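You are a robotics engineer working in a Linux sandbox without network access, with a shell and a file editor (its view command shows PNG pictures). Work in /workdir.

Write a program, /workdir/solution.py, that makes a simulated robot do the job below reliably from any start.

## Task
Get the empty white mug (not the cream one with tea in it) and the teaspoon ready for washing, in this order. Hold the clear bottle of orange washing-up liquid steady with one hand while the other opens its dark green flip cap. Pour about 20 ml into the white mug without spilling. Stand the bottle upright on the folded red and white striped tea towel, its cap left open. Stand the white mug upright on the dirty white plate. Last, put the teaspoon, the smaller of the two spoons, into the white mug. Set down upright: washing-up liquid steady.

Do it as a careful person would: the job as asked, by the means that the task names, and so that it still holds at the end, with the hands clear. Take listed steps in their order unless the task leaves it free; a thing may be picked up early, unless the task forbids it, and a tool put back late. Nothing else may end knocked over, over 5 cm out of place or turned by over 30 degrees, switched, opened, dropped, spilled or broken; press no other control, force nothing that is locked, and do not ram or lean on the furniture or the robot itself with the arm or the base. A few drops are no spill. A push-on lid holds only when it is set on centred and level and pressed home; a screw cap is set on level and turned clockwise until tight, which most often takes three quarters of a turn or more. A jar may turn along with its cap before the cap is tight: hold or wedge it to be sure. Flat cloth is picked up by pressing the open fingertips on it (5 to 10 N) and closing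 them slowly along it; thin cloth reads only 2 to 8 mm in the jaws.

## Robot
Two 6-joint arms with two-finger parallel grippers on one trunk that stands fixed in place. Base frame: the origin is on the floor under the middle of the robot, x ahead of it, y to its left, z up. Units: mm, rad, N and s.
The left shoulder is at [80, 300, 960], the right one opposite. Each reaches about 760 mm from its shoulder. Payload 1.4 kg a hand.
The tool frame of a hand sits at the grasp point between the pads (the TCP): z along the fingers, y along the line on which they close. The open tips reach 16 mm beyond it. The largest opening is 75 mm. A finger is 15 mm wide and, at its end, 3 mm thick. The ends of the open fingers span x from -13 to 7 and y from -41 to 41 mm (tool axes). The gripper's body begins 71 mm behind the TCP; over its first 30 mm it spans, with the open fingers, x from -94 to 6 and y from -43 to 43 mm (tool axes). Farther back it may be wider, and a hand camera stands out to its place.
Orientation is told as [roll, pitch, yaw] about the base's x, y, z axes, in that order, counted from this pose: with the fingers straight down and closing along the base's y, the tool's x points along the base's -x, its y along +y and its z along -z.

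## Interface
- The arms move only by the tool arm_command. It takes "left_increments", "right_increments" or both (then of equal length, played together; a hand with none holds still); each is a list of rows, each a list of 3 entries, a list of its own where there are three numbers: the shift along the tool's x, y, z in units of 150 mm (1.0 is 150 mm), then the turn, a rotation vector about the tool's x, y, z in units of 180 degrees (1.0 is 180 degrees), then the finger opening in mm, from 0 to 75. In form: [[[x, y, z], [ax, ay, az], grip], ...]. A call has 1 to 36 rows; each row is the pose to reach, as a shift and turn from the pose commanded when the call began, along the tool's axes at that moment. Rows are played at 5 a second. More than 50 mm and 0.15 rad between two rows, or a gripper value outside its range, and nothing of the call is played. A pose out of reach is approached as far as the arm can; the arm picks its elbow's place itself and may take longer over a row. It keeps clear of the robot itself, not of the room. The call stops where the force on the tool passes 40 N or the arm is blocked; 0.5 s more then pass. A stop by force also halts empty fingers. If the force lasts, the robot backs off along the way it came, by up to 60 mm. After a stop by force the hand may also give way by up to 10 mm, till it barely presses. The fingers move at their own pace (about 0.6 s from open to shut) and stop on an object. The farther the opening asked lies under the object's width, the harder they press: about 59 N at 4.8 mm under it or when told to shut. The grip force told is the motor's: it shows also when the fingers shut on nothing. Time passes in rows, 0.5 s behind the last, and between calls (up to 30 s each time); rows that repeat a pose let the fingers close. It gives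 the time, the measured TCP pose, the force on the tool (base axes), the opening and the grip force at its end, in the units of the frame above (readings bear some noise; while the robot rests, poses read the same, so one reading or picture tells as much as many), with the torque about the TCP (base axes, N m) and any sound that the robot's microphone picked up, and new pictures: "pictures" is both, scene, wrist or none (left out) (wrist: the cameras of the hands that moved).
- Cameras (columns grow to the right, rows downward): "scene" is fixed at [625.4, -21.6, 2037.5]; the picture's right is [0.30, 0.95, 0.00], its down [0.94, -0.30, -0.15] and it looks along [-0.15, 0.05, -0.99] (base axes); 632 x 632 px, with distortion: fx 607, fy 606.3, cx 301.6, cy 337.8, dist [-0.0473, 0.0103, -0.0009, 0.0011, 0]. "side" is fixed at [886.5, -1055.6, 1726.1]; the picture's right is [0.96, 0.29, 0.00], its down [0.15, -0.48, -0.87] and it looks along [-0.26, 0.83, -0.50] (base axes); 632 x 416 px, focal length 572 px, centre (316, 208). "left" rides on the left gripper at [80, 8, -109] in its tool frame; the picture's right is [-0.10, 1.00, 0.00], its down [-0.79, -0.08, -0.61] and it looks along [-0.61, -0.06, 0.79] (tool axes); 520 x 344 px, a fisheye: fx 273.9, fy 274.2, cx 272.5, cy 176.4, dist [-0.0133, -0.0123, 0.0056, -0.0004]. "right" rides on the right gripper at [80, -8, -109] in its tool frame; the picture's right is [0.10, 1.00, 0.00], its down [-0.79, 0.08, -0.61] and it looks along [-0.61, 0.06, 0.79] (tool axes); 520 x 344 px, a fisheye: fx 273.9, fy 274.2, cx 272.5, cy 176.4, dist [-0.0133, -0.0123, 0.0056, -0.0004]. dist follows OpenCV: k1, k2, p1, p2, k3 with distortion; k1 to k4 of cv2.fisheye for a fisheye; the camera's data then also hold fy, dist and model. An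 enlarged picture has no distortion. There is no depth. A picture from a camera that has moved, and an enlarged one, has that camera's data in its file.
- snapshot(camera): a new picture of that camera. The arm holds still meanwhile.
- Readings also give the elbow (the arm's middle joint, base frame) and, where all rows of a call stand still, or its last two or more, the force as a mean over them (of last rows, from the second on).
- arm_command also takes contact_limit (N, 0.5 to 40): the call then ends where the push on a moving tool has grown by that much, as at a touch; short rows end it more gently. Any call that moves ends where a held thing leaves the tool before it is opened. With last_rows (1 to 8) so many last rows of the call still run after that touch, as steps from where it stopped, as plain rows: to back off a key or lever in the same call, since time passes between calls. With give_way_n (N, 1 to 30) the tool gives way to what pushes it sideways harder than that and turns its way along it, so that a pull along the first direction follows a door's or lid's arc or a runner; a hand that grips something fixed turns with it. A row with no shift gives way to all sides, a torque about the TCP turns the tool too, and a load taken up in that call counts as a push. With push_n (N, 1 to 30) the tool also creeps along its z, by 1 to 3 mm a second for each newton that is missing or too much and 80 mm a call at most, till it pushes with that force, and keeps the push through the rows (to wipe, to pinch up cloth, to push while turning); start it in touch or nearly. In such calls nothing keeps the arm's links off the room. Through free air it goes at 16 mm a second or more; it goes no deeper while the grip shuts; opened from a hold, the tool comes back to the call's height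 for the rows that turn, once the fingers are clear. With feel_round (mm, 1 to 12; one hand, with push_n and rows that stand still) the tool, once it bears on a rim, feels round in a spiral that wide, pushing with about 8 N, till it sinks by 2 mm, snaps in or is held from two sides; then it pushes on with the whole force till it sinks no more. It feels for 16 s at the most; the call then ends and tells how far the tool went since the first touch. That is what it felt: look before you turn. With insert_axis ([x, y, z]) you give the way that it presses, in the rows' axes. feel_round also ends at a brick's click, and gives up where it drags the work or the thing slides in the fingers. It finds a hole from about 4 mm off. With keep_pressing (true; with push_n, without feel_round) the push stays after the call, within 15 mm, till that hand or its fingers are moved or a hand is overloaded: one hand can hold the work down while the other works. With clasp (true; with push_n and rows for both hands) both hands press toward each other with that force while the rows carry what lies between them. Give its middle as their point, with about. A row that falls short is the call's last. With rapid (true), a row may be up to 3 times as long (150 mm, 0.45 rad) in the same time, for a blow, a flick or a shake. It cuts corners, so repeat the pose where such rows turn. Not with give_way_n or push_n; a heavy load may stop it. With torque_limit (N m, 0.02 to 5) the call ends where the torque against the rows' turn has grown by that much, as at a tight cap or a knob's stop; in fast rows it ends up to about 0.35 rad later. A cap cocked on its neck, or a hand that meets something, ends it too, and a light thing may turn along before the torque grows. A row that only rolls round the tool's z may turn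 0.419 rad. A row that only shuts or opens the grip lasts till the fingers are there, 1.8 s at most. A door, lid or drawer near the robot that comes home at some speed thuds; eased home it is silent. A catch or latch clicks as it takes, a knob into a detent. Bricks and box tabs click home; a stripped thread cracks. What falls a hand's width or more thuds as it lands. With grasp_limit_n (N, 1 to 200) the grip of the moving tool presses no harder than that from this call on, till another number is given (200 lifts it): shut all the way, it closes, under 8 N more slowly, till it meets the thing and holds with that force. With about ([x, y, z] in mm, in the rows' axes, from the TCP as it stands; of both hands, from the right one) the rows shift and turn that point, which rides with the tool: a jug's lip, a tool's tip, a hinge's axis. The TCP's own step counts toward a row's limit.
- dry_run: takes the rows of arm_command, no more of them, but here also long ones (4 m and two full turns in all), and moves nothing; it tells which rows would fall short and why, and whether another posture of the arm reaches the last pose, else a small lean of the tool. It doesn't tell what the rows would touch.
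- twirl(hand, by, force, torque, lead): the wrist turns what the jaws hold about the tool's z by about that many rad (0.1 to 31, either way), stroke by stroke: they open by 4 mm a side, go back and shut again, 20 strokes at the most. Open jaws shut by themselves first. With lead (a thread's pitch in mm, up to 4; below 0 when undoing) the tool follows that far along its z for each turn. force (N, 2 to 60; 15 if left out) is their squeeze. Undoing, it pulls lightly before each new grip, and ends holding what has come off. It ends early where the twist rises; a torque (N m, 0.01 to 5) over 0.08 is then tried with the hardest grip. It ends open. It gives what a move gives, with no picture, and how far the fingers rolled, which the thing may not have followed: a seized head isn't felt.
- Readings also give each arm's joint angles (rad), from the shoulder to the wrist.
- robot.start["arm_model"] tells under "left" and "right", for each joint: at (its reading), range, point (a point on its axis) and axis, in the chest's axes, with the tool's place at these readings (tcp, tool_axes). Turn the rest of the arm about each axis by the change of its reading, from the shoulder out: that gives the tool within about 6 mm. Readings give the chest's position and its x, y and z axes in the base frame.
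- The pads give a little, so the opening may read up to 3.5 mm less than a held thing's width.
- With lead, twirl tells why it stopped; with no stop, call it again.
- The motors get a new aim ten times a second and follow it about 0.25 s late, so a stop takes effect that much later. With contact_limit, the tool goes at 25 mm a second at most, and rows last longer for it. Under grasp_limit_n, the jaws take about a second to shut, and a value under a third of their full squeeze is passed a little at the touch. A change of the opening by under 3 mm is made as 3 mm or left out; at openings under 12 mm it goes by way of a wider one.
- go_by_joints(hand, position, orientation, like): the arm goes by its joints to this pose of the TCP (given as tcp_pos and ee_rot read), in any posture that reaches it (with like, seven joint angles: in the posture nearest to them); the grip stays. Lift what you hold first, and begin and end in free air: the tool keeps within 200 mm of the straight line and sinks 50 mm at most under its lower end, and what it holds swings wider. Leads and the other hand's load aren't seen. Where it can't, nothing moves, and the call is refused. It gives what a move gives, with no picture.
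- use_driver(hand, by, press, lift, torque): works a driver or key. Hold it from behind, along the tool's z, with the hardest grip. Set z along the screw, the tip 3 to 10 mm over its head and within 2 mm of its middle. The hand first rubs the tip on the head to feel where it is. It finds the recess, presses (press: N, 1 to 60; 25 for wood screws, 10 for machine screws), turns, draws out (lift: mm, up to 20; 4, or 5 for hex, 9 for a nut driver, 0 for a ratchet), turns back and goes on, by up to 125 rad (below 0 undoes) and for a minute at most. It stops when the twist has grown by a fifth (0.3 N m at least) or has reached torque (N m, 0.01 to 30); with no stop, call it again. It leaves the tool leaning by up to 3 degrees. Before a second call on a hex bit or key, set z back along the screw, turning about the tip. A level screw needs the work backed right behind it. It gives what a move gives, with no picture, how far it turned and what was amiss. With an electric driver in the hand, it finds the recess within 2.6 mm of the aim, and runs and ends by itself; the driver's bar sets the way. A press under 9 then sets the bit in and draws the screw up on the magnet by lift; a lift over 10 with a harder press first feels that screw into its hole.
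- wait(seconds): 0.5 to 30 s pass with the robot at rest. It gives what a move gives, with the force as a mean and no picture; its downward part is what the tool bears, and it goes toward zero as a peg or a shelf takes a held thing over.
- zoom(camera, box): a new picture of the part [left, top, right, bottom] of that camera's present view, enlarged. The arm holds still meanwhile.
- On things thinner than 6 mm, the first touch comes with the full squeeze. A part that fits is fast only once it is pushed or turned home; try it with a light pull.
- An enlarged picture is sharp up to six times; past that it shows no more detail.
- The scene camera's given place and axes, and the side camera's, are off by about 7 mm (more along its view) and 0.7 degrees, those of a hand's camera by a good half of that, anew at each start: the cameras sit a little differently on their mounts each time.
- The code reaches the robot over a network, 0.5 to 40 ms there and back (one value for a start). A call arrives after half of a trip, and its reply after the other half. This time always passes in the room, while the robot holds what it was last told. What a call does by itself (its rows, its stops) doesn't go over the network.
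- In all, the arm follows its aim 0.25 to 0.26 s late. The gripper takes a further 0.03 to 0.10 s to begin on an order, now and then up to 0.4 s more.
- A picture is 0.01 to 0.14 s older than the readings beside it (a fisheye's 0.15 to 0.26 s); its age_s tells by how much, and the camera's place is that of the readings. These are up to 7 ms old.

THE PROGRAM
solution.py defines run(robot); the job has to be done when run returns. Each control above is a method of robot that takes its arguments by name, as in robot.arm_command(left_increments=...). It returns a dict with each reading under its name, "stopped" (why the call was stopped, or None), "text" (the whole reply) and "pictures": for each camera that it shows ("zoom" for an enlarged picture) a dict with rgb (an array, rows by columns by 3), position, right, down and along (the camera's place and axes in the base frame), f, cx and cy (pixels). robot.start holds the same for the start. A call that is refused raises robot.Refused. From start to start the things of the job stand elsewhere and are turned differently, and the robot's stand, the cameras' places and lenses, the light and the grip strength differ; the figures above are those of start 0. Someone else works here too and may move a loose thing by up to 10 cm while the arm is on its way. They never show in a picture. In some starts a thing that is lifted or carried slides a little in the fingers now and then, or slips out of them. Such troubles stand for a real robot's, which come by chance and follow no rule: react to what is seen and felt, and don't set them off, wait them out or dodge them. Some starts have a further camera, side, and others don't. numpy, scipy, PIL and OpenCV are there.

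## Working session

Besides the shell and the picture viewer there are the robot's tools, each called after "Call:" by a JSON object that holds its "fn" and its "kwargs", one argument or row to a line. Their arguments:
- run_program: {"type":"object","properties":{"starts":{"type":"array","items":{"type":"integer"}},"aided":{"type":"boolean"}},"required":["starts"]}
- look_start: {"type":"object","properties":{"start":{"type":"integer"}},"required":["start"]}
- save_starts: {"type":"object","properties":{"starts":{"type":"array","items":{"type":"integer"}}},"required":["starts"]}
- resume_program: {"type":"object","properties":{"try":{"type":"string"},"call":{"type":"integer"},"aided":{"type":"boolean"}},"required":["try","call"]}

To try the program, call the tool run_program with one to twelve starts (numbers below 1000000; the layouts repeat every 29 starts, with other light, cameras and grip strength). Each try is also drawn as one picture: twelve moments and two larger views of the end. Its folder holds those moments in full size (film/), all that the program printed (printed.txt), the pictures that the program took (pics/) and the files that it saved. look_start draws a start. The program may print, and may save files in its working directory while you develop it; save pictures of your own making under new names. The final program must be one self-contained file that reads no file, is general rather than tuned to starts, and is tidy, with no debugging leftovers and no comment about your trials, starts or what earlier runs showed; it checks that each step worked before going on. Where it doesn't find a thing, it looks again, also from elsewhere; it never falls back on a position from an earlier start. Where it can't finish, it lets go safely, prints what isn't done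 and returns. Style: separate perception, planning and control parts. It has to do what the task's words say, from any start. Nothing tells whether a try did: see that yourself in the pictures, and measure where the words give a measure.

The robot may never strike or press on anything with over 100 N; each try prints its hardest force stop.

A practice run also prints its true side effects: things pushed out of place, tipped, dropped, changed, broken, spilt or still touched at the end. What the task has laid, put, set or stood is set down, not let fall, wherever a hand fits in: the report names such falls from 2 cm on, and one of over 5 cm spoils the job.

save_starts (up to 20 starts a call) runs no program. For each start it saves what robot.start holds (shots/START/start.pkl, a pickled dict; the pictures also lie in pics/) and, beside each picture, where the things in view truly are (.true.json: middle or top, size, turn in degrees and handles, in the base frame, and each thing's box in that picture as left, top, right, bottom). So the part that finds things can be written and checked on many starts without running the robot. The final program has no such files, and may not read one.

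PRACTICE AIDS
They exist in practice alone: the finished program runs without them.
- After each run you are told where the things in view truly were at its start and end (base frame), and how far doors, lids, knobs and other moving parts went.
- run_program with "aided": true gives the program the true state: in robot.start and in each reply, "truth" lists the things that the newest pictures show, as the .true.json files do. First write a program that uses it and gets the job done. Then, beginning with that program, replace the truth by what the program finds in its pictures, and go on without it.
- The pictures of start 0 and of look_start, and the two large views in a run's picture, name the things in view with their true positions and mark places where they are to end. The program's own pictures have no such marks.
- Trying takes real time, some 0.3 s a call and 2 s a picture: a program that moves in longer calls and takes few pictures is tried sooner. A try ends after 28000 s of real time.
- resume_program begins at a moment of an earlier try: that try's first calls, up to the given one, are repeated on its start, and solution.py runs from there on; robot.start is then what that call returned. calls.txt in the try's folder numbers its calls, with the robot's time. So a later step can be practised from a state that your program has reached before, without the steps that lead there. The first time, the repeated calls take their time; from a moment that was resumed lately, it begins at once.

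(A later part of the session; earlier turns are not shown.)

```bash
cd /workdir; cat src/30_planning.py
```

```text
# ======================================================================================
# Planning: which hand takes a thing how, where it goes, and by which way
# ======================================================================================

CLUTTER_HEIGHT, LIFT = 105.0, 32.0
LEAST_ROOM, AMPLE_ROOM = 7.0, 30.0
OPENING = {"bottle": 75.0, "mug": 32.0, "spoon": 27.0}
LID_OPENING, LID_LIFT = 60.0, rad(40)
LID_MOVES = ("poised", "pinch", "lifted", "behind", "swept", "withdrawn")
TIP_CORNER = shift(7.0, 0.0, 16.0)
# The height that a hand aims at to look at a thing, and its pitch then.
VIEWS = {"bottle": (135, rad(25)), "mug": (MUG_HEIGHT, rad(58)), "plate": (PLATE_RIM, rad(62)), "spoon": (5, rad(65))}

# Things as obstacles: upright prisms round a line, as (from, to, hollow radius, thickness, bottom, top).
PRISMS = {
    "bottle": [((-19, 0), (19, 0), 0, 23, 0, 182), ((0, 0), (0, 0), 0, 18, 182, 223)],
    "open lid": [((0, 14), (0, 30), 0, 13, 210, 236)],
    "mug": [((0, 0), (0, 0), 37.7, 2, 0, MUG_HEIGHT), ((40, 0), (70, 0), 0, 8, 0, 87)],
    "plate": [((0, 0), (0, 0), 85, 15, 0, PLATE_RIM), ((0, 0), (0, 0), 0, 75, 0, PLATE_WELL)],
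    "towel": [((0, 0), (0, 0), 0, 90, 0, TOWEL_HEIGHT)] + [((-68, y), (68, -y), 0, 17, 0, TOWEL_HEIGHT)
                                                          for y in (-68, 68)],
    "spoon": [((-62, 0), (58, 0), 0, 12, 0, 14)],
}

# Whatever moves is a set of balls (x, y, z, radius).
BALLS = {
    "bottle": np.array([(x, 0, z, 23) for x in (-19, 19) for z in (20, 55, 90, 125, 160)]
                       + [(0, 0, 200, 18), (0, 27, 222, 14)]),
    "mug": np.array([(*point, 15) for z in (14, 48, 81) for point in ring(25, z, 6)]
                    + [(60, 0, 35, 18), (60, 0, 68, 18)]),
    "spoon": np.array([(-66, 0, 3, 4), (-40, 0, 5, 4), (-15, 0, 9, 4), (10, 0, 12, 4), (44, 0, 12, 13), (64, 0, 10, 6)]),
}
FINGER = np.array([(x, radius, z, radius) for z, radius, xs in
                   ((14, 2, (5, -3)), (0, 3, (4, -14)), (-20, 5.5, (1.5, -15, -30)), (-38, 8, (-1, -25, -48)),
                    (-57, 11, (-4, -30, -56, -83))) for x in xs])
HAND = np.array([(x, y, -81, 10) for x in (-4, -30, -57, -84) for y in (-33, 0, 33)]
                + [(-44, 0, -118, 31), (-44, 0, -166, 42), (-80, 0, -101, 19),
                   (30, 0, -112, 8), (55, 0, -117, 8), (88, 8, -121, 17), (88, -8, -121, 17)])
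LINKS = {1: np.array([(0, 0, z, 44) for z in (150, 205, 264)]),
         2: np.array([(0, 0, z, 42) for z in (55, 110, 160, 205)]),
         3: np.array([(0, 0, 0, 48)]),
         4: np.array([(-40, 0, 0, 38)])}
MAST = np.array([(-30, 0, z, 45) for z in range(950, 1600, 50)], float)


def placed(pose, balls):
    centres = transform(pose, balls[:, :3])
    return np.concatenate([centres, np.broadcast_to(balls[:, 3:], centres.shape[:-1] + (1,))], -1)


def arm_balls(model, joints, opening, load=None):
    """The arm, fingers first, with a load of (name, grasp)."""
    frames = model.frames(joints)
    finger = FINGER + [0, opening / 2, 0, 0]
    parts = [placed(frames[-1], np.vstack([finger, finger * [1, -1, 1, 1], HAND]))]
    parts += [placed(frames[index], balls) for index, balls in LINKS.items()]
    if load is not None:
        parts.append(placed(frames[-1] @ inverse(load[1]), BALLS[load[0]]))
    return np.concatenate(parts, -2)


def prism_distance(sideways, height, bottom, top):
    upward = np.maximum(height - top, bottom - height)
    return np.hypot(np.maximum(sideways, 0), np.maximum(upward, 0)) + np.minimum(np.maximum(sideways, upward), 0)


def ball_distance(balls, others):
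    """The least gap between two sets of balls."""
    a, b = balls[..., :3], others[..., :3]
    squares = (a * a).sum(-1)[..., None] + (b * b).sum(-1)[..., None, :] - 2 * a @ np.swapaxes(b, -1, -2)
    return (np.sqrt(abs(squares)) - balls[..., 3:] - others[..., None, :, 3]).min((-1, -2))


def grasps_of(name):
    """The ways to hold a thing, as tool poses in its frame, and what each costs."""
    if name == "bottle":
        ways = [(turn("z", end) @ shift(-4, 0, height) @ pointing(skew, rad(pitch)),
                 (height - 134) / 80 + pitch / 30 + 2 * abs(skew))
                for end, (height, pitch), skew in
                product((0, np.pi), ((134, 0), (144, 0), (144, 6)), rad([0, -10, 10]))]
        ways += [(turn("z", yaw) @ shift(13 - pitch / 6, 0, COLLAR_FOOT + 5.5) @ pointing(0, rad(pitch))
                  @ inverse(TIP_CORNER), 0.6 + pitch / 100)
                 for yaw, pitch in product(rad(np.arange(0, 360, 15)), (0, 20, 40))]
    elif name == "mug":
        ways = [(turn("z", angle) @ shift(MUG_BORE + 1, side * (62 - pitch) / 3, MUG_HEIGHT - 12 - pitch / 4)
                 @ pointing(side * np.pi / 2, rad(pitch)) @ inverse(TIP_CORNER), (60 - pitch) / 50)
                for angle, side, pitch in product(rad(np.arange(60, 301, 20)), (-1, 1), (30, 40, 50, 60))]
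    else:
        pitches = (45, 55, 64, 72, 80, 88)
        by_handle = [(along, 0, pitch, abs(pitch - 82) / 40) for along, pitch in product((-36, -26), pitches)]
        by_neck = [(4, lean, pitch, abs(pitch - 80) / 100 + (lean / 20) ** 2)
                   for lean, pitch in product((0, -9, 9, -17, 17, -25, 25), pitches)]
        ways = [(shift(along, -lean / 8) @ turn("x", rad(lean)) @ pointing(yaw, rad(pitch)) @ inverse(TIP_CORNER), cost)
                for (along, lean, pitch, cost), yaw in product(by_handle + by_neck, (0, np.pi))]
    return np.array([way[0] for way in ways]), np.array([way[1] for way in ways])


def by_collar(grasp):
    return place_of(grasp)[..., 2] > COLLAR_FOOT


def poised(name, hand):
    """Where the hand waits before it closes in on a thing, and where it withdraws to."""
    back, up = {"bottle": (48, 0), "mug": (0, 48), "spoon": (0, 35), "spoon in mug": (40, 25)}[name]
    return shift(z=up) @ hand @ shift(z=-back)


def lid_moves(bottle, yaw):
    """The hand poses of LID_MOVES, from the yaw given in the bottle's frame: the lid is pinched and
    lifted, and then swept over with one finger."""
    aim = pointing(yaw, rad(6))
    reach = 9 + 5 * np.maximum(-np.sin(yaw), 0)
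    pinch = shift(reach * np.cos(yaw), reach * np.sin(yaw) - 1.6, COLLAR_TOP + 2.5) @ aim @ inverse(TIP_CORNER)
    finger = shift(-7, np.sign(np.cos(yaw)) * LID_OPENING / 2, -5)
    behind, swept = (shift(0, y, COLLAR_TOP + 14) @ aim @ finger for y in (-22, 40 - 12 * abs(np.sin(yaw))))
    moves = [pinch @ shift(z=-42), pinch, hinged(LID_LIFT) @ pinch, behind, swept,
             shift(z=22) @ swept @ shift(z=-35)]
    return bottle[..., None, :, :] @ np.stack(moves, -3)


def pouring(spot, tilt):
    """The bottle's poses at these tilts, beside a mug at spot; it tips toward the spot's -y."""
    marks = rad([0, 20, 45, 60, 72, 85, 110])
    aside = np.interp(tilt, marks, [135, 95, 48, 26, 20, 20, 21])
    height = np.interp(tilt, marks, [COLLAR_TOP + LIFT + 5, 242, 200, 162, 134, 124, 121])
    return spot[..., None, :, :] @ shift(0, aside, height) @ turn("x", tilt) @ shift(z=-COLLAR_TOP)


def spoon_in_mug(mug, toward, lean, spin, height):
    """The spoon's poses over the mug and in it, its tip that high over the floor and leaning toward a yaw."""
    hanging = turn("y", np.pi / 2 - lean) @ turn("x", spin) @ shift(-SPOON_LENGTH / 2, 0, -10)
    tips = np.stack([shift(0 * lean, 0, MUG_HEIGHT + 22), shift(36 * np.tan(lean), 0, MUG_FLOOR + height)], -3)
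    return (shift(*place_of(mug)) @ turn("z", toward))[..., None, :, :] @ tips @ hanging[..., None, :, :]


@dataclass
class Choice:
    """A way to do something and its merit; -inf where there is none."""
    merit: float = -np.inf
    plan: object = None

    def __bool__(self):
        return bool(self.merit > -np.inf)


def best_of(merits, plans):
    if not len(merits):
        return Choice()
    best = int(np.argmax(merits))
    return Choice(merits[best], plans[best])


class Planner:
    def __init__(self, scene, arms):
        self.scene, self.arms = scene, arms
        self.random = np.random.default_rng(0)

    def other(self, arm):
        return next(other for other in self.arms if other is not arm)

    # --- Room and reach

    def room(self, balls, without=(), floor=0.0):
        """The least gap between balls and the scene. floor is added to their gaps above the worktop."""
        height = balls[..., 2] - WORKTOP
        gaps = [height + floor, prism_distance(look_up(self.scene.clutter, cells(balls)), height, -500, CLUTTER_HEIGHT)]
        for name, pose in self.scene.poses.items():
            if name in without:
                continue
            local = transform(inverse(pose), balls[..., :3])
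            parts = PRISMS[name] + (PRISMS["open lid"] if name == "bottle" and self.scene.lid_angle > 0 else [])
            for start, end, hollow, thickness, bottom, top in parts:
                line, point = np.subtract(end, start), local[..., :2] - start
                nearest = (point @ line / (line @ line + 1e-9)).clip(0, 1)[..., None] * line
                sideways = abs(length(point - nearest) - hollow) - thickness
                gaps.append(prism_distance(sideways, local[..., 2], bottom or -500, top))
        return (np.min(gaps, 0) - balls[..., 3]).min(-1)

    def rate(self, arm, poses, opening, without, load=None, beside=None, least_slack=0.04, touching=False):
        """The merit of each run of hand poses [n, k, 4, 4], by its room and its slack to the joints' limits."""
        joints, slack = arm.model.solve(poses)
        merits, slack = np.full(len(poses), -np.inf), slack.min(-1) - least_slack
        for batch in np.array_split(np.flatnonzero(slack > 0), 1 + (slack > 0).sum() // 200):
            if not len(batch):
                continue
            balls = arm_balls(arm.model, joints[batch], opening, load)
            floor = touching * AMPLE_ROOM * (np.arange(balls.shape[-2]) < 2 * len(FINGER))
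            room = self.room(balls, without, floor)
            if beside is not None:
                room = np.minimum(room, ball_distance(balls, beside[batch, None]))
            room = room.min(-1)
            merit = np.sqrt(room.clip(0, AMPLE_ROOM) / AMPLE_ROOM) * 2 + np.sqrt(slack[batch].clip(0, 0.3) / 0.3)
            merits[batch] = np.where(room > LEAST_ROOM, merit, -np.inf)
        return merits

    def rate_hold(self, arm, name, hands, without=(), **options):
        """The merit of taking or leaving a standing thing with these hand poses."""
        poses = np.stack([hands, poised(name, hands), shift(z=LIFT) @ hands], 1)
        return self.rate(arm, poses, OPENING[name], (name, *without), touching=name == "spoon", **options)

    def free_spots(self, name, count, arms):
        """Poses within these arms' range in which a thing can stand on bare worktop that has been seen."""
        random = np.random.default_rng(0)
        places = GRID[::3, ::3][self.scene.bare[::3, ::3] > 15]
        places = places[np.all([length(places - arm.model.origin[:2]) < 730 for arm in arms], 0)]
        if not len(places):
            return np.zeros((0, 4, 4))
        spots = standing(*random.choice(places, count).T, random.uniform(-np.pi, np.pi, count))
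        footprint = placed(spots, BALLS[name] * [1, 1, 0, 1])
        on_top = (look_up(self.scene.bare, cells(footprint)) - footprint[..., 3]).min(-1)
        return spots[(on_top > 18) & (self.room(footprint, (name,), floor=500) > 20)]

    def travel(self, name, spots):
        """The cost of moving a thing to each spot."""
        here = self.scene.poses[name]
        return length(place_of(spots) - place_of(here)) / 600 + abs(wrap(yaw_of(spots) - yaw_of(here))) / 8

    # --- Tasks: each tells how well an arm can do it with a given grasp

    def opening(self, arm, grasp):
        """Where the bottle is to stand while the other hand opens it, and that hand's yaw in the bottle's frame."""
        if by_collar(grasp):
            return Choice()
        stations = np.concatenate([self.scene.poses["bottle"][None], self.free_spots("bottle", 5000, self.arms)])
        holding = self.rate_hold(arm, "bottle", stations @ grasp) - self.travel("bottle", stations)
        holding[0] += 0.3
        stations, holding = stations[holding > -np.inf], holding[holding > -np.inf]
        skews = rad(np.arange(-40, 41, 10))
        station, skew = (index.ravel() for index in np.indices((len(stations), len(skews))))
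        yaws = (np.pi if grasp[0, 2] > 0 else 0) + skews[skew]
        holder = arm_balls(arm.model, arm.model.solve(stations @ grasp)[0], BOTTLE_THICKNESS)
        merits = self.rate(self.other(arm), lid_moves(stations[station], yaws), LID_OPENING, ("bottle",),
                           beside=holder[station])
        merits = (merits + holding[station]) / 2 - skews[skew] ** 2
        return best_of(merits, list(zip(stations[station], yaws)))

    def pour(self, arm, grasp):
        """How the frame of pouring() is to be turned about the mug."""
        if by_collar(grasp):
            return Choice()
        spots = self.scene.poses["mug"] @ turn("z", rad(np.arange(0, 360, 6)))
        hands = pouring(spots, rad([0, 20, 45, 60, 72, 85, 106])) @ grasp
        merits = self.rate(arm, hands, BOTTLE_THICKNESS, ("bottle",), load=("bottle", grasp))
        return best_of(merits - self.travel("bottle", hands[:, 0] @ inverse(grasp)) / 2, spots)

    def standing_on(self, name, support):
        return lambda arm, grasp: self.stand(arm, grasp, name, support)

    def stand(self, arm, grasp, name, support):
        """Where the bottle is to stand on the towel, or the mug on the plate."""
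        centre = self.scene.poses[support]
        shorts = np.arange(0, 43, 3) if support == "towel" else np.array([0, 8])
        short, yaw = (grid.ravel() for grid in np.meshgrid(shorts, rad(np.arange(0, 360, 4))))
        inward = arm.model.origin[:2] - place_of(centre)[:2]
        spots = standing(*(place_of(centre)[:2] + short[:, None] * inward / length(inward)).T, yaw,
                         WORKTOP + SUPPORT_HEIGHT[support])
        merits = self.rate_hold(arm, name, spots @ grasp, least_slack=0.0 if support == "towel" else 0.04)
        return best_of(merits - short / 40 - (short / 28) ** 4 - self.travel(name, spots) / 2, spots)

    def insert(self, arm, grasp):
        """How the spoon goes into the mug: the arguments of spoon_in_mug()."""
        leanings = [(0, 0)] + list(product(rad(np.arange(0, 360, 45)), rad([10, 20])))
        ways = np.array([(*leaning, spin, height) for leaning, spin, height in
                         product(leanings, rad(np.arange(0, 360, 15)), (1.0, 12.0))])
        over, inside = np.moveaxis(spoon_in_mug(self.scene.poses["mug"], *ways.T) @ grasp, 1, 0)
        poses = np.stack([over, inside, poised("spoon in mug", inside)], 1)
        return best_of(self.rate(arm, poses, OPENING["spoon"], ("spoon",)) - 3 * ways[:, 1] ** 2 - ways[:, 3] / 30, ways)

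    # --- Choosing hand and grasp

    def next_hold(self, name, task, then=None):
        """How to take a thing for a task, and if possible for the task then as well: (arm, grasp, None), or
        (arm, grasp, spot) where it is first to be put down at spot and taken anew."""
        def worth(arm, grasp):
            merit = task(arm, grasp).merit
            return merit - 1.5 * (then is not None and merit > -np.inf and then(arm, grasp).merit < 0.3)

        def ranked(holds):
            return sorted((hold for hold in holds if hold[2] > -np.inf), key=lambda hold: -hold[2])

        grasps, costs = grasps_of(name)
        usable = ~by_collar(grasps) | (self.scene.lid_angle == 0)
        grasps, costs = grasps[usable], costs[usable]
        takes = [(arm, arm.grasp, 0.0) for arm in self.arms if arm.held == name] or ranked(
            (arm, grasp, merit) for arm in self.arms
            for grasp, merit in zip(grasps, self.rate_hold(arm, name, self.scene.poses[name] @ grasps) - costs))
        if not takes:
            raise Trouble(f"no hand can take the {name} where it is")
        worths = [worth(arm, grasp) for arm, grasp, _ in takes]
        best = np.argmax(np.add(worths, [merit for _, _, merit in takes]))
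        if worths[best] < 1.0:
            uses = ranked((arm, grasp, worth(arm, grasp) - cost) for arm in self.arms
                          for grasp, cost in zip(grasps, costs))
            uses = [use for use in uses if use[2] > worths[best] + 0.6]
            relay = self.relay(name, takes[:30], uses[:16], 1500) or self.relay(name, takes, uses[:60], 6000)
            if relay:
                return relay.plan
        if worths[best] == -np.inf:
            raise Trouble(f"no hold on the {name} would serve")
        return *takes[best][:2], None

    def relay(self, name, takes, uses, count):
        """The best spot to put a thing with one of the holds takes, so that one of the holds uses can be had."""
        best = Choice()
        for pair in product(self.arms, repeat=2):
            spots = self.free_spots(name, count, pair)
            first, second = ([hold for hold in holds if hold[0] is arm] for holds, arm in zip((takes, uses), pair))
            if first and second and len(spots):
                leaving, retaking = (np.array([self.rate_hold(arm, name, spots @ grasp, least_slack=0.08) + merit
                                               for arm, grasp, merit in holds]) for holds in (first, second))
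                choice = best_of(leaving.max(0) + retaking.max(0) - self.travel(name, spots),
                                 [(*first[take][:2], spot) for take, spot in zip(leaving.argmax(0), spots)])
                best = max(best, choice, key=lambda entry: entry.merit)
        return best

    def rest(self, arm):
        """Where the held thing can be put down."""
        spots = self.free_spots(arm.held, 6000, [arm])
        choice = best_of(self.rate_hold(arm, arm.held, spots @ arm.grasp) - 2 * self.travel(arm.held, spots), spots)
        if not choice:
            raise Trouble(f"there is no place to put the {arm.held} down")
        return choice.plan

    @staticmethod
    def retreat(arm):
        """Where an empty hand goes to come away from what it was at: up if it points down, else back."""
        steps = [(50, 0), (35, 0), (35, 25), (15, 45)] if arm.pose[2, 2] < -0.35 else [(12, 50), (0, 45), (25, 25)]
        poses = [shift(z=up) @ arm.pose @ shift(z=-back) for up, back in steps]
        return next((pose for pose in poses if arm.model.solve(straight(arm.pose, pose))[1].min() > -0.08), arm.pose)

    def viewpoint(self, arm, name, then):
        """Joint angles from which the hand's camera sees a thing from a safe distance, near the hand pose then."""
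        height, best_pitch = VIEWS[name]
        yaw, pitch, distance = np.array(list(product(rad(np.arange(-180, 180, 10)), rad(np.arange(-20, 21, 10)),
                                                     (110, 150, 200, 260, 330)))).T
        hands = shift(*transform(self.scene.poses[name], height * UP)) @ pointing(yaw, best_pitch + pitch)
        joints, slack = arm.model.solve(hands @ shift(z=-distance))
        joints, costs = joints[slack > 0.05], (4 * abs(pitch) + distance / 150)[slack > 0.05]
        if not len(joints):
            return Choice()
        costs += length(joints - arm.model.solve(then)[0]) - self.clearance(arm, joints).clip(max=55) / 10
        return best_of(-costs, joints)

    # --- Ways

    def clearance(self, arm, joints):
        """The gap between the arm, with what it holds, and everything else."""
        other = self.other(arm)
        balls = arm_balls(arm.model, joints, arm.gap, (arm.held, arm.grasp) if arm.held else None)
        robot = np.vstack([arm_balls(other.model, other.joints, other.gap), MAST])
        return np.minimum(self.room(balls, (arm.held,)), ball_distance(balls, robot))

    def free_way(self, arm, goal):
        """A joint path through free air."""
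        start = arm.joints
        between = start + self.random.uniform(0, 1, (120, 1)) * (goal - start)
        raised = arm.model.solve(shift(*self.random.uniform((-120, -60, 20), (20, 60, 200), (120, 3)).T)
                                 @ arm.model.pose(between))[0]
        vias = np.vstack([raised, between + self.random.normal(0, 0.35, (120, 6)), [PARKED]])
        vias = vias[((vias > arm.model.LIMITS[0] + 0.1) & (vias < arm.model.LIMITS[1] - 0.1)).all(-1)]
        return self._way(arm, start, goal, vias, (500, 450, 350, 220, 170, 110), 45,
                         lambda joints: (joints, np.ones(len(joints))))

    def carrying_way(self, arm, start, goal):
        """A joint path that takes the held thing, upright and low, from one raised pose to another."""
        ahead = np.arctan2(arm.grasp[1, 2], arm.grasp[0, 2])
        start, goal = (np.array([*place_of(pose), wrap(yaw_of(pose) + ahead)]) for pose in (start, goal))
        vias = start + self.random.uniform(0, 1, (300, 1)) * (goal - start)
        vias += self.random.normal(0, 1, (300, 4)) * (90, 90, 0, 0.5)
        vias[:, 2] += self.random.choice([0, 0, 15, 25], 300)
        vias = np.vstack([[end + [0, 0, rise, 0] for end in (start, goal) for rise in (25, 95, 130)], vias])

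        def solve(states):
            return arm.model.solve(standing(*states[:, :2].T, states[:, 3] - ahead, states[:, 2]) @ arm.grasp)
        return self._way(arm, start, goal, vias, (1, 1, 3, 150), 24, solve)

    def _way(self, arm, start, goal, vias, weights, wanted, solve):
        """The shortest chain of straight legs that keeps the wanted gap, or less where the ends have less."""
        def gaps(states):
            joints, slack = solve(states)
            return np.where(slack > -0.03, self.clearance(arm, joints), -np.inf)

        def leg(a, b):
            return np.linspace(a, b, 2 + int(length((b - a) * weights) / 12))

        ends, via_gaps = gaps(np.array([start, goal])), gaps(vias)
        for gap, growth in ((wanted, 0.25), (wanted * 0.6, 0.08), (LEAST_ROOM, 0.0)):
            def blocked(states):
                near_ends = (ends - 3 + growth * length((states[:, None] - [start, goal]) * weights)).min(-1)
                return gaps(states) < np.minimum(gap, near_ends)

            nodes = np.vstack([start, goal, vias[via_gaps > gap][:50]])
            costs, clear = length((nodes[:, None] - nodes) * weights) + 30, set()
            while True:
                before = dijkstra(costs, indices=1, return_predecessors=True)[1]
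                chain = [0]
                while before[chain[-1]] >= 0:
                    chain.append(before[chain[-1]])
                legs = list(zip(chain, chain[1:]))
                if not legs:
                    break
                if clear.issuperset(legs):
                    return solve(np.vstack([leg(nodes[a], nodes[b]) for a, b in legs]))[0]
                for a, b in set(legs) - clear:
                    if blocked(leg(nodes[a], nodes[b])).any():
                        costs[a, b] = costs[b, a] = 0
                    else:
                        clear.add((a, b))
        raise Trouble(f"the {arm.side} arm finds no clear way")
```

```bash
cd /workdir; cat src/40_control.py
```

```text
# ======================================================================================
# Control: moving the soft arms
# ======================================================================================

BRISK, STEADY, GENTLE = 36.0, 22.0, 9.0


class Stopped(Trouble):
    """The robot has ended a move by itself."""


class Link:
    """The line to the robot; it keeps the newest readings."""

    def __init__(self, robot):
        self.robot = robot
        self.readings = dict(robot.start)
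        self.arms = [Arm(self, side) for side in ("left", "right")]

    def attempt(self, control, **arguments):
        """The reply to a call, or None if it is refused."""
        try:
            reply = getattr(self.robot, control)(**arguments)
        except self.robot.Refused:
            return None
        self.readings.update(reply)
        return reply

    def call(self, control, **arguments):
        reply = self.attempt(control, **arguments)
        if reply is None:
            raise Trouble(f"{control} was refused")
        return reply


class Arm:
    """Follows joint paths, aiming beyond them by what friction and the load take away."""

    STIFFNESS = np.array([40.0, 40.0, 40.0, 10.0, 10.0, 10.0])
    FRICTION = np.array([4.0, 9.0, 8.0, 9.0, 6.0, 6.0]) / 1000
    ROCKING = np.outer(np.linspace(2.5, 0, 11) * (-1) ** np.arange(11), FRICTION * [1, 1, -1, 1, 1, 1])
    ROWS_PER_CALL, TURN_PER_MM = 36, 0.0036

    def __init__(self, link, side):
        self.link, self.side = link, side
        self.nominal, self.model = (Kinematics(side, link.readings["chest position"]) for _ in range(2))
        self.aim = self.joints
        self.bias = np.zeros(6)
        self.heading = np.zeros(6)
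        self.opening = 75.0
        self.weight, self.weight_centre = 0.0, np.zeros(3)
        self.held, self.grasp, self.width = None, None, None
        self.lifted = self.slipped = False

    @property
    def joints(self):
        return np.delete(np.array(self.link.readings[self.side + "_joint angles"]), 2)

    @property
    def pose(self):
        return self.model.pose(self.joints)

    @property
    def gap(self):
        return self.link.readings[self.side + "_opening"]

    @property
    def laden(self):
        return self.weight > 1

    def sag(self, joints):
        """How far each joint gives under one newton of load."""
        return -self.model.jacobian(joints, self.weight_centre)[..., 2] / 1000 / self.STIFFNESS

    def follow(self, path, pace=STEADY, weight=None, free=True):
        """Follow a joint path. weight is the load at its end; free says that nothing is touched there."""
        before, self.weight = self.weight, self.weight if weight is None else weight
        path = self._paced(path, pace)
        weights = np.linspace(before, self.weight, len(path) + 1)[1:]
        self._play(path + self._lead(path) - weights[:, None] * self.sag(path))
        if free:
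            if not self.laden and abs(path[-1] - self.joints).max() > 0.02:
                self._hop(self.aim)
            self._learn(path[-1] - self.joints)

    def trace(self, poses, pace=STEADY, **options):
        path, slack = self.model.solve(poses)
        if slack.min() < -0.12:
            raise Trouble(f"the {self.side} hand cannot reach along its way")
        self.follow(path, pace, **options)

    def glide(self, pose, pace=STEADY, **options):
        self.trace(straight(self.pose, pose), pace, **options)

    def settle(self, pose, tolerance=2.0):
        """Come to rest within tolerance of a pose in free air. A light hand rocks its joints out of their friction."""
        for _ in range(3 if self.laden else 5):
            miss = inverse(self.pose) @ pose
            distance = length(place_of(miss))
            if distance < tolerance and length(rotation_vector(miss)) < max(0.02, tolerance / 120):
                return
            if self.laden or distance > 8:
                self.glide(pose, GENTLE)
            else:
                goal, self.heading = self.model.solve(pose)[0], np.zeros(6)
                self._play_rows(goal + self.bias + self.ROCKING)
                self._learn(goal - self.joints)

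    def touch_down(self, pose, above, yielding=3.5):
        """Sink toward a pose in steps, from that far above it, till the hand trails by yielding more than it did."""
        self.glide(shift(z=above) @ pose, GENTLE, free=False)
        lags = [place_of(self.pose - pose)[2] - above]
        for height in np.arange(above - 5, -27, -5):
            self.trace(straight(shift(z=height + 5) @ pose, shift(z=height) @ pose), GENTLE, free=False)
            lags.append(place_of(self.pose - pose)[2] - height)
            if lags[-1] > max(min(lags), 0) + yielding:
                break

    def bear_down(self, depth):
        """Give up the load's weight and aim that much lower than the hand is."""
        self.glide(shift(z=-depth) @ self.pose, GENTLE, weight=0.0, free=False)

    def beat(self, poses):
        """Pass through these poses at five a second."""
        path = self.model.solve(poses)[0]
        self._play_rows(path + self._lead(path) - self.weight * self.sag(path), rapid=True)

    def fingers(self, opening, squeeze=200):
        self.opening = float(opening)
        self._send(np.array([self.aim] * 3), grasp_limit_n=squeeze)

    def take(self, name, grasp):
        self.held, self.grasp, self.width = name, grasp, self.gap
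        self.lifted = self.slipped = False

    def release(self, opening):
        self.held, self.weight = None, 0.0
        self.fingers(opening)

    def regain(self):
        """A stop leaves the motors' aim unknown: set it anew, so that the arm stays where it is."""
        self.aim = self.joints
        self._go_by_joints(self.joints + self.bias - self.weight * self.sag(self.joints))

    def _play(self, aims):
        """Rows take the lag of a laden arm for a blockage, so that one goes in hops."""
        if not self.laden:
            return self._play_rows(aims)
        for aim in aims:
            if not self._hop(aim):
                self._play_rows([aim])

    def _play_rows(self, aims, rapid=False):
        """Send the motors through these joint angles, one row each where a row can step that far."""
        aims = np.vstack([self.aim, aims])
        travel, spin = self._steps(aims)
        parts = np.ceil(np.maximum(travel / 48, spin / 0.145).clip(1e-9) / (3 if rapid else 1)).astype(int)
        rows = np.concatenate([np.linspace(a, b, n + 1)[1:] for a, b, n in zip(aims, aims[1:], parts)])
        for batch in np.array_split(rows, -(-len(rows) // self.ROWS_PER_CALL)):
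            self._send(batch, rapid=rapid)

    def _send(self, aims, **options):
        rows = [[(place_of(move) / 150).tolist(), (rotation_vector(move) / np.pi).tolist(), self.opening]
                for move in inverse(self.nominal.pose(self.aim)) @ self.nominal.pose(aims)]
        reply = self.link.call("arm_command", **{self.side + "_increments": rows}, **options)
        self.aim = aims[-1]
        self._check(reply)

    def _hop(self, aim):
        """Set the motors' aim outright, and tell whether the robot allowed it."""
        reply = self._go_by_joints(aim)
        if reply:
            self._check(reply)
        return bool(reply)

    def _go_by_joints(self, aim):
        pose = self.nominal.pose(aim)
        angles = Rotation.from_matrix(pose[:3, :3] * [-1, 1, -1]).as_euler("xyz")
        reply = self.link.attempt("go_by_joints", hand=self.side, position=place_of(pose).tolist(),
                                  orientation=angles.tolist(), like=np.insert(aim, 2, 0).tolist())
        if reply:
            self.aim = aim
        return reply

    def _check(self, reply):
        slipped = self.held and abs(self.gap - self.width) > 3
        if slipped:
            self.width, self.slipped = self.gap, True
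        if reply["stopped"]:
            for arm in self.link.arms:
                arm.regain()
        if slipped:
            raise Trouble(f"the {self.held} has slipped")
        if reply["stopped"]:
            raise Stopped(f"the {self.side} arm {reply['stopped']}")

    def _learn(self, miss):
        """Put a miss down to the load as far as it fits, and else to a bias of the joints."""
        if self.laden:
            sag = self.sag(self.joints)
            extra = -0.6 * (sag @ miss) / (sag @ sag)
            self.weight, miss = self.weight + extra, miss + extra * sag
        self.bias += 0.5 * miss

    def _steps(self, path):
        poses = self.nominal.pose(path)
        moves = inverse(poses[:-1]) @ poses[1:]
        return length(place_of(moves)), length(rotation_vector(moves))

    def _paced(self, path, pace):
        """The path in rows of at most pace mm, eased at both ends, or in somewhat longer hops."""
        travel, spin = self._steps(path)
        along = np.concatenate([[0], np.cumsum(np.maximum(travel, spin / self.TURN_PER_MM) + 1e-6)])
        if self.laden or along[-1] < 6:
            speed = np.ones(int(along[-1] / pace / 1.5) + 1)
        else:
            rows = np.arange(int(along[-1] / pace + 2.5))
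            speed = np.minimum(np.minimum(rows, rows[::-1]) + 1, 3)
        marks = np.cumsum(speed) / speed.sum() * along[-1]
        return np.stack([np.interp(marks, along, joint) for joint in path.T], -1)

    def _lead(self, path):
        """The learnt bias, and a lead over friction in the way that each joint last moved."""
        last, leads = self.joints, []
        for joints in path:
            moving = abs(joints - last) > 0.0015
            self.heading = np.where(moving, np.sign(joints - last), self.heading)
            last = np.where(moving, joints, last)
            leads.append(self.bias + self.FRICTION * (1 + self.weight / 5) * self.heading)
        return np.array(leads)
```

```bash
cd /workdir; cat src/50_job.py; cat dev/harness.py; cat dev/p1.py; cat dev/tr.sh dev/pt.sh
```

```text
# ======================================================================================
# The job
# ======================================================================================

ROUNDS = 8
WEIGHT = {"bottle": 2.9, "mug": 2.6, "spoon": 0.0}
HELD_WIDTH = {"bottle": (26, 52), "mug": (1.0, 12), "spoon": (2.2, 13)}
SQUEEZE = {"bottle": 200, "mug": 200, "spoon": 14}
LID_WIDTH, LID_OPEN = (24, 30.2), rad(105)
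DOSE, FLOW = 20.0, 8.5
READY_TILT, POURING_TILT = rad(72), rad(108)
LOOKOUTS = np.array([[swivel, 0.1, 1.2, 1.3, np.pi / 2, 0.0] for swivel in (0.4, -0.2)])


class Job:
    def __init__(self, robot):
        self.link = Link(robot)
        self.arms = self.link.arms
        self.eyes = Eyes(self.link, self.arms)
        self.scene = self.eyes.scene
        self.planner = Planner(self.scene, self.arms)
        self.pours = 0

    def run(self):
        for arm in self.arms:
            arm.glide(shift(-30, 0, 125) @ arm.pose, BRISK)
            arm.follow(np.linspace(arm.joints, PARKED, 30), BRISK)
        for _ in range(ROUNDS):
            try:
                self.clear_hands()
                self.survey()
                if self.undone():
                    self.calibrate()
                for _ in range(8):
                    if not self.undone():
                        return
                    self.undone()[0][1]()
            except Trouble as trouble:
                print(f"Looking again, as {trouble}.")
        self.give_up()

    def give_up(self):
        try:
            self.clear_hands()
        except Trouble as trouble:
            print(f"The hands could not be cleared, as {trouble}.")
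        print("Not done:", "; ".join(step for step, _ in self.undone()))

    def undone(self):
        scene = self.scene
        steps = [("open the cap", scene.lid_angle > LID_OPEN, self.open_cap),
                 ("pour into the mug", self.pours > 0 and scene.liquid_in_mug or self.pours > 1, self.pour),
                 ("stand the bottle on the towel", self.stands("bottle", "towel", 55),
                  lambda: self.stand("bottle", "towel")),
                 ("stand the mug on the plate", self.stands("mug", "plate", 28), lambda: self.stand("mug", "plate")),
                 ("put the teaspoon into the mug", scene.spoon_in_mug, self.put_spoon_in)]
        return [(step, action) for step, done, action in steps if not done]

    def stands(self, name, support, tolerance):
        return ({name, support} <= set(self.scene.poses) and self.holder(name) is None
                and self.scene.distance(name, support) < tolerance)

    def holder(self, name):
        return next((arm for arm in self.arms if arm.held == name), None)

    # --- The steps

    def open_cap(self):
        planner = self.planner
        holder, (station, yaw) = self.hold("bottle", planner.opening, then=planner.pour)
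        if not np.allclose(station, self.scene.poses["bottle"]):
            self.set_down(holder, station)
        opener = planner.other(holder)

        def move(name):
            return lid_moves(self.scene.poses["bottle"], yaw)[LID_MOVES.index(name)]
        opener.fingers(LID_OPENING)
        self.look_at(opener, "bottle", move("poised"))
        self.go(opener, move("poised"))
        self.eyes.sight(opener, "cap")
        opener.settle(move("poised"))
        if self.scene.lid_angle < rad(40):
            opener.glide(move("pinch"), GENTLE)
            self.eyes.sight(opener, "cap")
            self.pinch_lid(opener, move("pinch"))
            bottle = self.scene.poses["bottle"]
            arc = hinged(np.linspace(0, LID_LIFT - self.scene.lid_angle / 2, 12))
            with suppress(Stopped):
                opener.trace(bottle @ arc @ inverse(bottle) @ opener.pose, GENTLE, free=False)
            opener.fingers(LID_OPENING)
        opener.glide(move("behind"), GENTLE)
        opener.glide(move("swept"), GENTLE, free=False)
        opener.glide(move("withdrawn"))
        self.scene.lid_angle = LID_OPEN
        self.go(opener, PARKED)
        self.eyes.look_at_lid()

    @staticmethod
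    def pinch_lid(arm, hand):
        """Shut the fingers on the lid. Too low they meet the wider collar, and too high nothing."""
        for _ in range(5):
            arm.settle(hand, 1.2)
            arm.fingers(0)
            if LID_WIDTH[0] < arm.gap < LID_WIDTH[1]:
                return
            hand = shift(z=2 if arm.gap > LID_WIDTH[0] else -3) @ hand
            arm.fingers(LID_OPENING)
        raise Trouble("the fingers missed the lid")

    def pour(self):
        arm, spot = self.hold("bottle", self.planner.pour, then=self.planner.standing_on("bottle", "towel"))
        beside = inverse(self.scene.poses["mug"]) @ spot

        def hands(tilts):
            return pouring(self.scene.poses["mug"] @ beside, np.asarray(tilts)) @ arm.grasp
        self.carry(arm, pouring(spot, np.zeros(1))[0])
        self.eyes.confirm("mug", self.robot_balls())
        try:
            arm.trace(hands(np.linspace(0, rad(58), 20)))
            self.eyes.watch_pouring(arm)
            arm.settle(hands([READY_TILT])[0], 4)
            ramp = np.linspace(READY_TILT, POURING_TILT, 4)
            tilts = [*ramp[1:], *[POURING_TILT] * (round(5 * DOSE / FLOW) - 3), *ramp[-2:0:-1]]
            self.pours, self.scene.liquid_in_mug = self.pours + 1, True
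            with suppress(Stopped):
                arm.beat(hands([*tilts, *np.linspace(READY_TILT, 0, 16)]))
        finally:
            tilt = np.arccos((arm.pose @ inverse(arm.grasp))[2, 2])
            arm.trace(hands(np.linspace(min(tilt, READY_TILT), 0, 25)))
        self.eyes.look_for_liquid(self.robot_balls())

    def stand(self, name, support):
        arm, spot = self.hold(name, self.planner.standing_on(name, support))
        self.set_down(arm, spot, support)
        self.let_go(arm)
        self.survey()

    def put_spoon_in(self):
        self.eyes.remember_mug()
        arm, way = self.hold("spoon", self.planner.insert)
        over, inside = spoon_in_mug(self.scene.poses["mug"], *way)
        self.carry(arm, over)
        arm.settle(over @ arm.grasp)
        self.eyes.confirm("mug", self.robot_balls())
        arm.glide(inside @ arm.grasp, GENTLE, free=False)
        arm.release(OPENING["spoon"])
        arm.glide(poised("spoon in mug", inside @ arm.grasp))
        self.go(arm, PARKED)
        self.survey()

    # --- Handling things

    def hold(self, name, task, then=None):
        """Get a hold that serves a task, by way of new grasps where need be. Gives the arm and the task's plan."""
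        for _ in range(4):
            arm, grasp, spot = self.planner.next_hold(name, task, then)
            if not arm.held:
                self.grip(arm, name, grasp)
            if spot is not None:
                self.set_down(arm, spot)
                self.let_go(arm)
                self.survey()
            elif choice := task(arm, grasp):
                return arm, choice.plan
        raise Trouble(f"the {name} has been taken too often")

    def grip(self, arm, name, grasp):
        def hand():
            return self.scene.poses[name] @ grasp
        arm.fingers(OPENING[name])
        self.look_at(arm, name, hand())
        self.go(arm, poised(name, hand()))
        part = "cap" if by_collar(grasp) else name
        self.eyes.sight(arm, part)
        arm.settle(poised(name, hand()))
        if name == "spoon":
            arm.touch_down(hand(), 6, 6)
            arm.fingers(14)
            arm.bear_down(10)
        else:
            arm.glide(hand(), GENTLE)
            if name == "bottle":
                self.eyes.sight(arm, part)
            arm.settle(hand())
        arm.fingers(0, SQUEEZE[name])
        if not HELD_WIDTH[name][0] < arm.gap < HELD_WIDTH[name][1]:
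            raise Trouble(f"the fingers missed the {name}")
        arm.take(name, grasp)

    def lift(self, arm):
        if not arm.lifted:
            arm.lifted = True
            arm.weight_centre = transform(inverse(arm.grasp), 55 * UP)
            raised = shift(z=LIFT) @ self.scene.poses[arm.held] @ arm.grasp
            arm.glide(raised, GENTLE, weight=WEIGHT[arm.held])
            arm.settle(raised, 5)

    def carry(self, arm, goal):
        self.lift(arm)
        start = arm.pose @ inverse(arm.grasp)
        if arm.held == "spoon" and min(start[2, 2], goal[2, 2]) < 0.9:
            self.go(arm, goal @ arm.grasp)
        else:
            arm.follow(self.planner.carrying_way(arm, start, goal), BRISK if arm.laden else STEADY)
        self.scene.poses[arm.held] = goal

    def set_down(self, arm, spot, support=None):
        self.carry(arm, shift(z=LIFT) @ spot)
        if support:
            self.eyes.confirm(support, self.robot_balls())
        arm.settle(shift(z=LIFT) @ spot @ arm.grasp, 5)
        arm.touch_down(spot @ arm.grasp, 14)
        arm.bear_down(1)
        arm.lifted = False
        self.scene.poses[arm.held] = self.scene.supported(arm.pose @ inverse(arm.grasp))

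    def let_go(self, arm):
        arm.release(OPENING[arm.held])
        self.withdraw(arm)

    def withdraw(self, arm):
        arm.glide(self.planner.retreat(arm), GENTLE)
        self.go(arm, PARKED)

    def clear_hands(self):
        """Put down what is held and park both arms, an empty one first."""
        for arm in sorted(self.arms, key=lambda arm: arm.held is not None):
            if arm.held:
                if arm.lifted and not arm.slipped:
                    self.set_down(arm, self.planner.rest(arm))
                elif arm.lifted and arm.gap > 20:
                    arm.touch_down(shift(z=-50) @ arm.pose, 50)
                    arm.bear_down(1)
                self.let_go(arm)
            elif length(arm.joints - PARKED) > 0.2:
                arm.fingers(arm.opening or 40 + 35 * (arm.gap > 15))
                self.withdraw(arm)

    # --- Moving and looking

    def go(self, arm, goal):
        """Move through free air to joint angles or to a hand pose."""
        arm.follow(self.planner.free_way(arm, goal if goal.ndim == 1 else arm.model.solve(goal)[0]), BRISK)

    def robot_balls(self):
        return np.vstack([arm_balls(arm.model, arm.joints, arm.gap, (arm.held, arm.grasp) if arm.held else None)
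                          for arm in self.arms])

    def survey(self):
        """Find the things, with both arms parked, and see what is in the mug."""
        self.eyes.renew_overview()
        for name in ("plate", "towel", "bottle", "mug"):
            self.search(name)
        self.eyes.look_for_spoon_in_mug()
        if self.scene.spoon_in_mug:
            self.scene.poses["spoon"] = spoon_in_mug(self.scene.poses["mug"], *np.zeros(4))[1]
        else:
            self.eyes.look_for_liquid(self.robot_balls())
            self.search("spoon")
        self.eyes.map_worktop(self.robot_balls())

    def search(self, name):
        """Look for a thing from above, and else from the hands' lookouts, high over the worktop."""
        if self.eyes.find(name):
            return
        for arm, lookout in product(self.arms, LOOKOUTS):
            arm.follow(np.linspace(arm.joints, lookout, 30), BRISK)
            found = self.eyes.find(name, arm)
            arm.follow(np.linspace(arm.joints, PARKED, 30), BRISK)
            if found:
                return
        raise Trouble(f"the {name} is not to be seen")

    def look_at(self, arm, name, then):
        viewpoint = self.planner.viewpoint(arm, name, then)
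        if not viewpoint:
            raise Trouble(f"the {arm.side} hand finds no place to look at the {name} from")
        self.go(arm, viewpoint.plan)
        self.eyes.sight(arm, name)

    def calibrate(self):
        """Bring each arm into agreement with the scene camera, by a look at the plate or the mug."""
        self.eyes.forget_calibration()
        for arm in self.arms:
            nearest = min(("plate", "mug"), key=lambda name: length(place_of(self.scene.poses[name]) - arm.model.origin))
            if self.planner.viewpoint(arm, nearest, arm.pose):
                self.look_at(arm, nearest, arm.pose)
                self.go(arm, PARKED)


def run(robot):
    Job(robot).run()

# ---- harness
import pickle,time,traceback
np.set_printoptions(precision=1,suppress=True,linewidth=200)
LOUD=0; LOG=[]; TRUTH={}
def truth_of(reply):
    for t in reply.get('truth') or []:
        k={'washing-up liquid bottle':'bottle','folded tea towel':'towel','side plate':'plate','teaspoon':'spoon','flip lid':'lid'}.get(t['name'],t['name'])
        if k=='mug' and ('tea' in str(t) or t.get('_skip')): continue
        if k=='mug':
            if any(u is not t and u['name']=='mug' and reply['truth'].index(u)<reply['truth'].index(t) for u in reply['truth']): continue
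            if 'mug' in TRUTH and length(np.subtract(t['centre'],TRUTH['mug']['centre']))>250 and length(np.subtract(t['centre'],TRUTH['plate']['centre']))>120: continue
        TRUTH[k]=t
_call=Link.attempt
def call(self,control,**kw):
    t=self.readings['t']; r=_call(self,control,**kw); call.n+=1; call.t=self.readings['t']
    if r is None: say('REFUSED',control,kw.get('hand'),np.array(kw.get('position',[])))
    else: truth_of(r)
    return r
call.n=0; call.t=0; Link.attempt=call
TR=open('trace.txt','w')
def traced(name):
    old=getattr(Arm,name)
    def send(self,moves,**o):
        aj=moves[-1] if name=='_send' else moves; aim=self.nominal.pose(aj); import sys; f=sys._getframe(1); names=[]
        while f and len(names)<8: names.append(f.f_code.co_name); f=f.f_back
        try: return old(self,moves,**o)
        finally:
            R=self.link.readings; p=self.nominal.pose(self.joints)
            print(call.n,'%.1f'%call.t,self.side[0],len(moves) if name=='_send' else 'H','<'.join(n for n in names if n not in('new','_play','_play_rows','_hop','follow','trace','lift_','sv','send')),'at',place_of(p),hd(p),'lag',place_of(aim-p),np.degrees(aj-self.joints),'q',np.degrees(self.joints).astype(int),'w %.1f'%self.weight,'b',np.degrees(self.bias),'F',np.array(R[self.side+'_force']),'gap',self.gap,R['stopped'] or '',T(self.held) if self.held else '',file=TR,flush=True)
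    setattr(Arm,name,send)
traced('_send'); traced('_go_by_joints')
def say(*a): print('[%d %.0fs]'%(call.n,call.t),*a)
_fit=View.fit
def fit(self,outline,pose,*a,**k):
    s=_fit(self,outline,pose,*a,**k); fit.last=dict(picture=self.picture,camera=self.camera,outline=outline,pose=pose,args=a,found=s.pose,score=s.score,twist=s.twist); return s
View.fit=fit
_sight=Eyes.sight
def sight(self,arm,name,*a,**k):
    before=arm.pose
    try: return _sight(self,arm,name,*a,**k)
    finally:
        L=dict(fit.last,name=name,side=arm.side,call=call.n,hand=before,lid=self.scene.lid_angle); LOG.append(L); t=L['twist']
        if L['score']<.4 or learn.chi>12 or LOUD: say('sight',arm.side,name,'%.2f'%L['score'],t[:3],np.degrees(t[3:]),'sd',np.sqrt(L['args'][0].diagonal()[:3]),'chi %.0f'%learn.chi)
Eyes.sight=sight
def dump(): pickle.dump(LOG,open('log.pkl','wb'))
_learn=Calibration.learn
def learn(self,model,joints,s,*a,**k):
    S=self.doubt(model,joints,s.centre); learn.chi=s.twist@np.linalg.solve(np.eye(6)+s.information@S,s.information)@s.twist
    return _learn(self,model,joints,s,*a,**k)
learn.chi=-1; Calibration.learn=learn
def T(name):
    t=TRUTH.get(name,{}); return '%s@%s y%s t%s'%(name,np.array(t.get('centre',[])).astype(int),t.get('yaw'),t.get('tilt'))
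def desc(p): return '(%d,%d,%d,%d)'%(*place_of(p),np.degrees(yaw_of(p)))
def hd(p): return 'y%d p%d'%(np.degrees(np.arctan2(p[1,2],p[0,2])),np.degrees(np.arcsin(-p[2,2])))
def wrapm(cls,name,after):
    old=getattr(cls,name)
    def new(self,*a,**k):
        r=old(self,*a,**k); after(self,r,*a,**k); return r
    setattr(cls,name,new)
_T=Trouble.__init__
def ti(self,*a): _T(self,*a); say('TROUBLE',*a)
Trouble.__init__=ti
wrapm(Job,'grip',lambda j,r,arm,name,g:say('gripped',arm.side,name,'NECK'*bool(by_collar(g)),hd(arm.pose),'gap',arm.gap,'miss',place_of(inverse(j.scene.poses[name]@g)@arm.pose)))
wrapm(Job,'set_down',lambda j,r,arm,spot,*a:say('set',arm.held,desc(spot),'miss',place_of(arm.pose@inverse(arm.grasp))-place_of(spot)))
LASTN={}
def noted(e,r,name,s):
    o=LASTN.get(name); LASTN[name]=s.pose
    if r and o is not None and length(place_of(o-s.pose))<4 and s.lid in (None,0): return
    if r and o is not None and length(place_of(o-s.pose))<4 and LASTN.get('lid')==s.lid: return
    if s.lid is not None: LASTN['lid']=s.lid
    say('note' if r else 'NOTSEEN',name,desc(s.pose),'%.2f'%s.score,'' if s.lid is None else 'lid %d'%np.degrees(s.lid),T(name).split('@')[1] if name in('bottle','mug','spoon') else '')
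wrapm(Eyes,'note',noted)
_mf=mug_floor
def mug_floor(view,mug):
    fl=_mf(view,mug); rim=transform(mug, ring(MUG_RADIUS - 1.6, MUG_HEIGHT)); t=np.percentile(warmth(view.colours(fl)),95) - np.median(warmth(view.colours(rim)))
    if abs(t-LASTN.get('tint',9))>.08: say('tint %.2f n%d'%(t,len(fl)))
    LASTN['tint']=t; return fl
def mm(e,r):
    if e.without_spoon: c=r-e.without_spoon[1]; say('mouth change %.3f'%np.mean(abs(c-np.median(c))>.25))
wrapm(Eyes,'mug_mouth',mm)
_cf=Eyes.confirm
def cf(self,name,balls):
    pic=self.picture; keep=[]
    self.picture=lambda c:(keep.append(pic(c)),keep[-1])[1]
    try: _cf(self,name,balls)
    finally:
        del self.picture; view,pose=View(keep[0]),self.scene.poses[name]; o=outline_of(name,view,pose); o=o[unhidden(view,transform(pose,o[:,0]),balls)]
        say('confirm',name,len(o),*(['%.2f/%.2f'%(view.agreement(o,pose,1.5),self.overview.agreement(o,pose,1.5))] if len(o) else []))
Eyes.confirm=cf
_lift=Job.lift
def lift(self,arm):
    was=arm.lifted; _lift(self,arm)
    if not was: say('lifted',arm.held,'w %.1f'%arm.weight,'z',(arm.pose@inverse(arm.grasp))[2,3].round(),'gap',arm.gap)
Job.lift=lift
_wp=Eyes.watch_pouring
def wp(self,arm):
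    try: _wp(self,arm)
    finally: L=dict(fit.last,name='pour',call=call.n); LOG.append(L); say('watch %.2f'%L['score'],L['twist'][:3],np.degrees(L['twist'][3:]))
Eyes.watch_pouring=wp
wrapm(Arm,'fingers',lambda a,r,o,*x,**k:o==0 and __import__('sys')._getframe(2).f_code.co_name=='pinch_lid' and say('pinch',a.gap))
wrapm(Eyes,'look_at_lid',lambda e,r:say('lid %d'%np.degrees(e.scene.lid_angle)))
_sv=Job.survey
def sv(self,*a,**k):
    r=_sv(self,*a,**k)
    if not hasattr(self,'dumped') and 'plate' in TRUTH:
        self.dumped=1; sc=self.scene; pickle.dump((dict(sc.poses),sc.clutter,sc.bare,np.r_[place_of(sc.poses['plate'])[:2]-TRUTH['plate']['centre'][:2],0]),open('scene.pkl','wb'))
    return r
Job.survey=sv
def run(robot):
    truth_of(robot.start); t0=time.process_time()
    try: j=Job(robot); j.run()
    except SystemExit: pass
    finally: dump(); say('cpu %.0f'%(time.process_time()-t0))

# pour beside the mug so that the report tells the amount
_pouring=pouring
def pouring(spot,tilt):
    return _pouring(spot@shift(0,112,0),tilt)
Eyes.watch_pouring=lambda s,a:None
_beat=Arm.beat
def beat(self,poses):
    t=call.t; a=np.degrees(np.arccos((self.pose@inverse(self.grasp))[2,2])); _beat(self,poses); say('BEAT rows',len(poses),'dt %.2f'%(self.link.readings['t']-t),'tilt before %.1f after %.1f'%(a,np.degrees(np.arccos((self.pose@inverse(self.grasp))[2,2]))))
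Arm.beat=beat
def level(e):
    arm=[a for a in e.arms if a.held=='bottle'][0]; e.link.call('wait',seconds=1.5); v=e.hand_view(arm); b=arm.pose@inverse(arm.grasp)
    LOG.append(dict(name='level',picture=v.picture,camera=v.camera,pose=b,call=call.n,truth=dict(TRUTH)))
_cf2=Eyes.confirm
def cf2(self,*a): level(self); _cf2(self,*a)
Eyes.confirm=cf2
_pour=Job.pour
def pour(self):
    _pour(self); level(self.eyes); raise SystemExit
Job.pour=pour
#!/bin/bash
awk -v a=$2 -v b=$3 '$1>=a && $1<=b' /workdir/runs/$1/trace.txt | sed -E 's/<(pour|stand|run|hold|open_cap|put_spoon_in|<lambda>)[a-z_<>]*//; s/ q \[[^]]*\]//; s/ b \[[^]]*\]//; s/ +/ /g' | cut -c1-${4:-200}
#!/bin/bash
cd /workdir; export PYTHONPATH=$PYTHONPATH:. OMP_NUM_THREADS=1 OPENBLAS_NUM_THREADS=1
echo "$@" | xargs -n 3 -P 2 python3 dev/t_plan.py 2>&1 | sort -n
```

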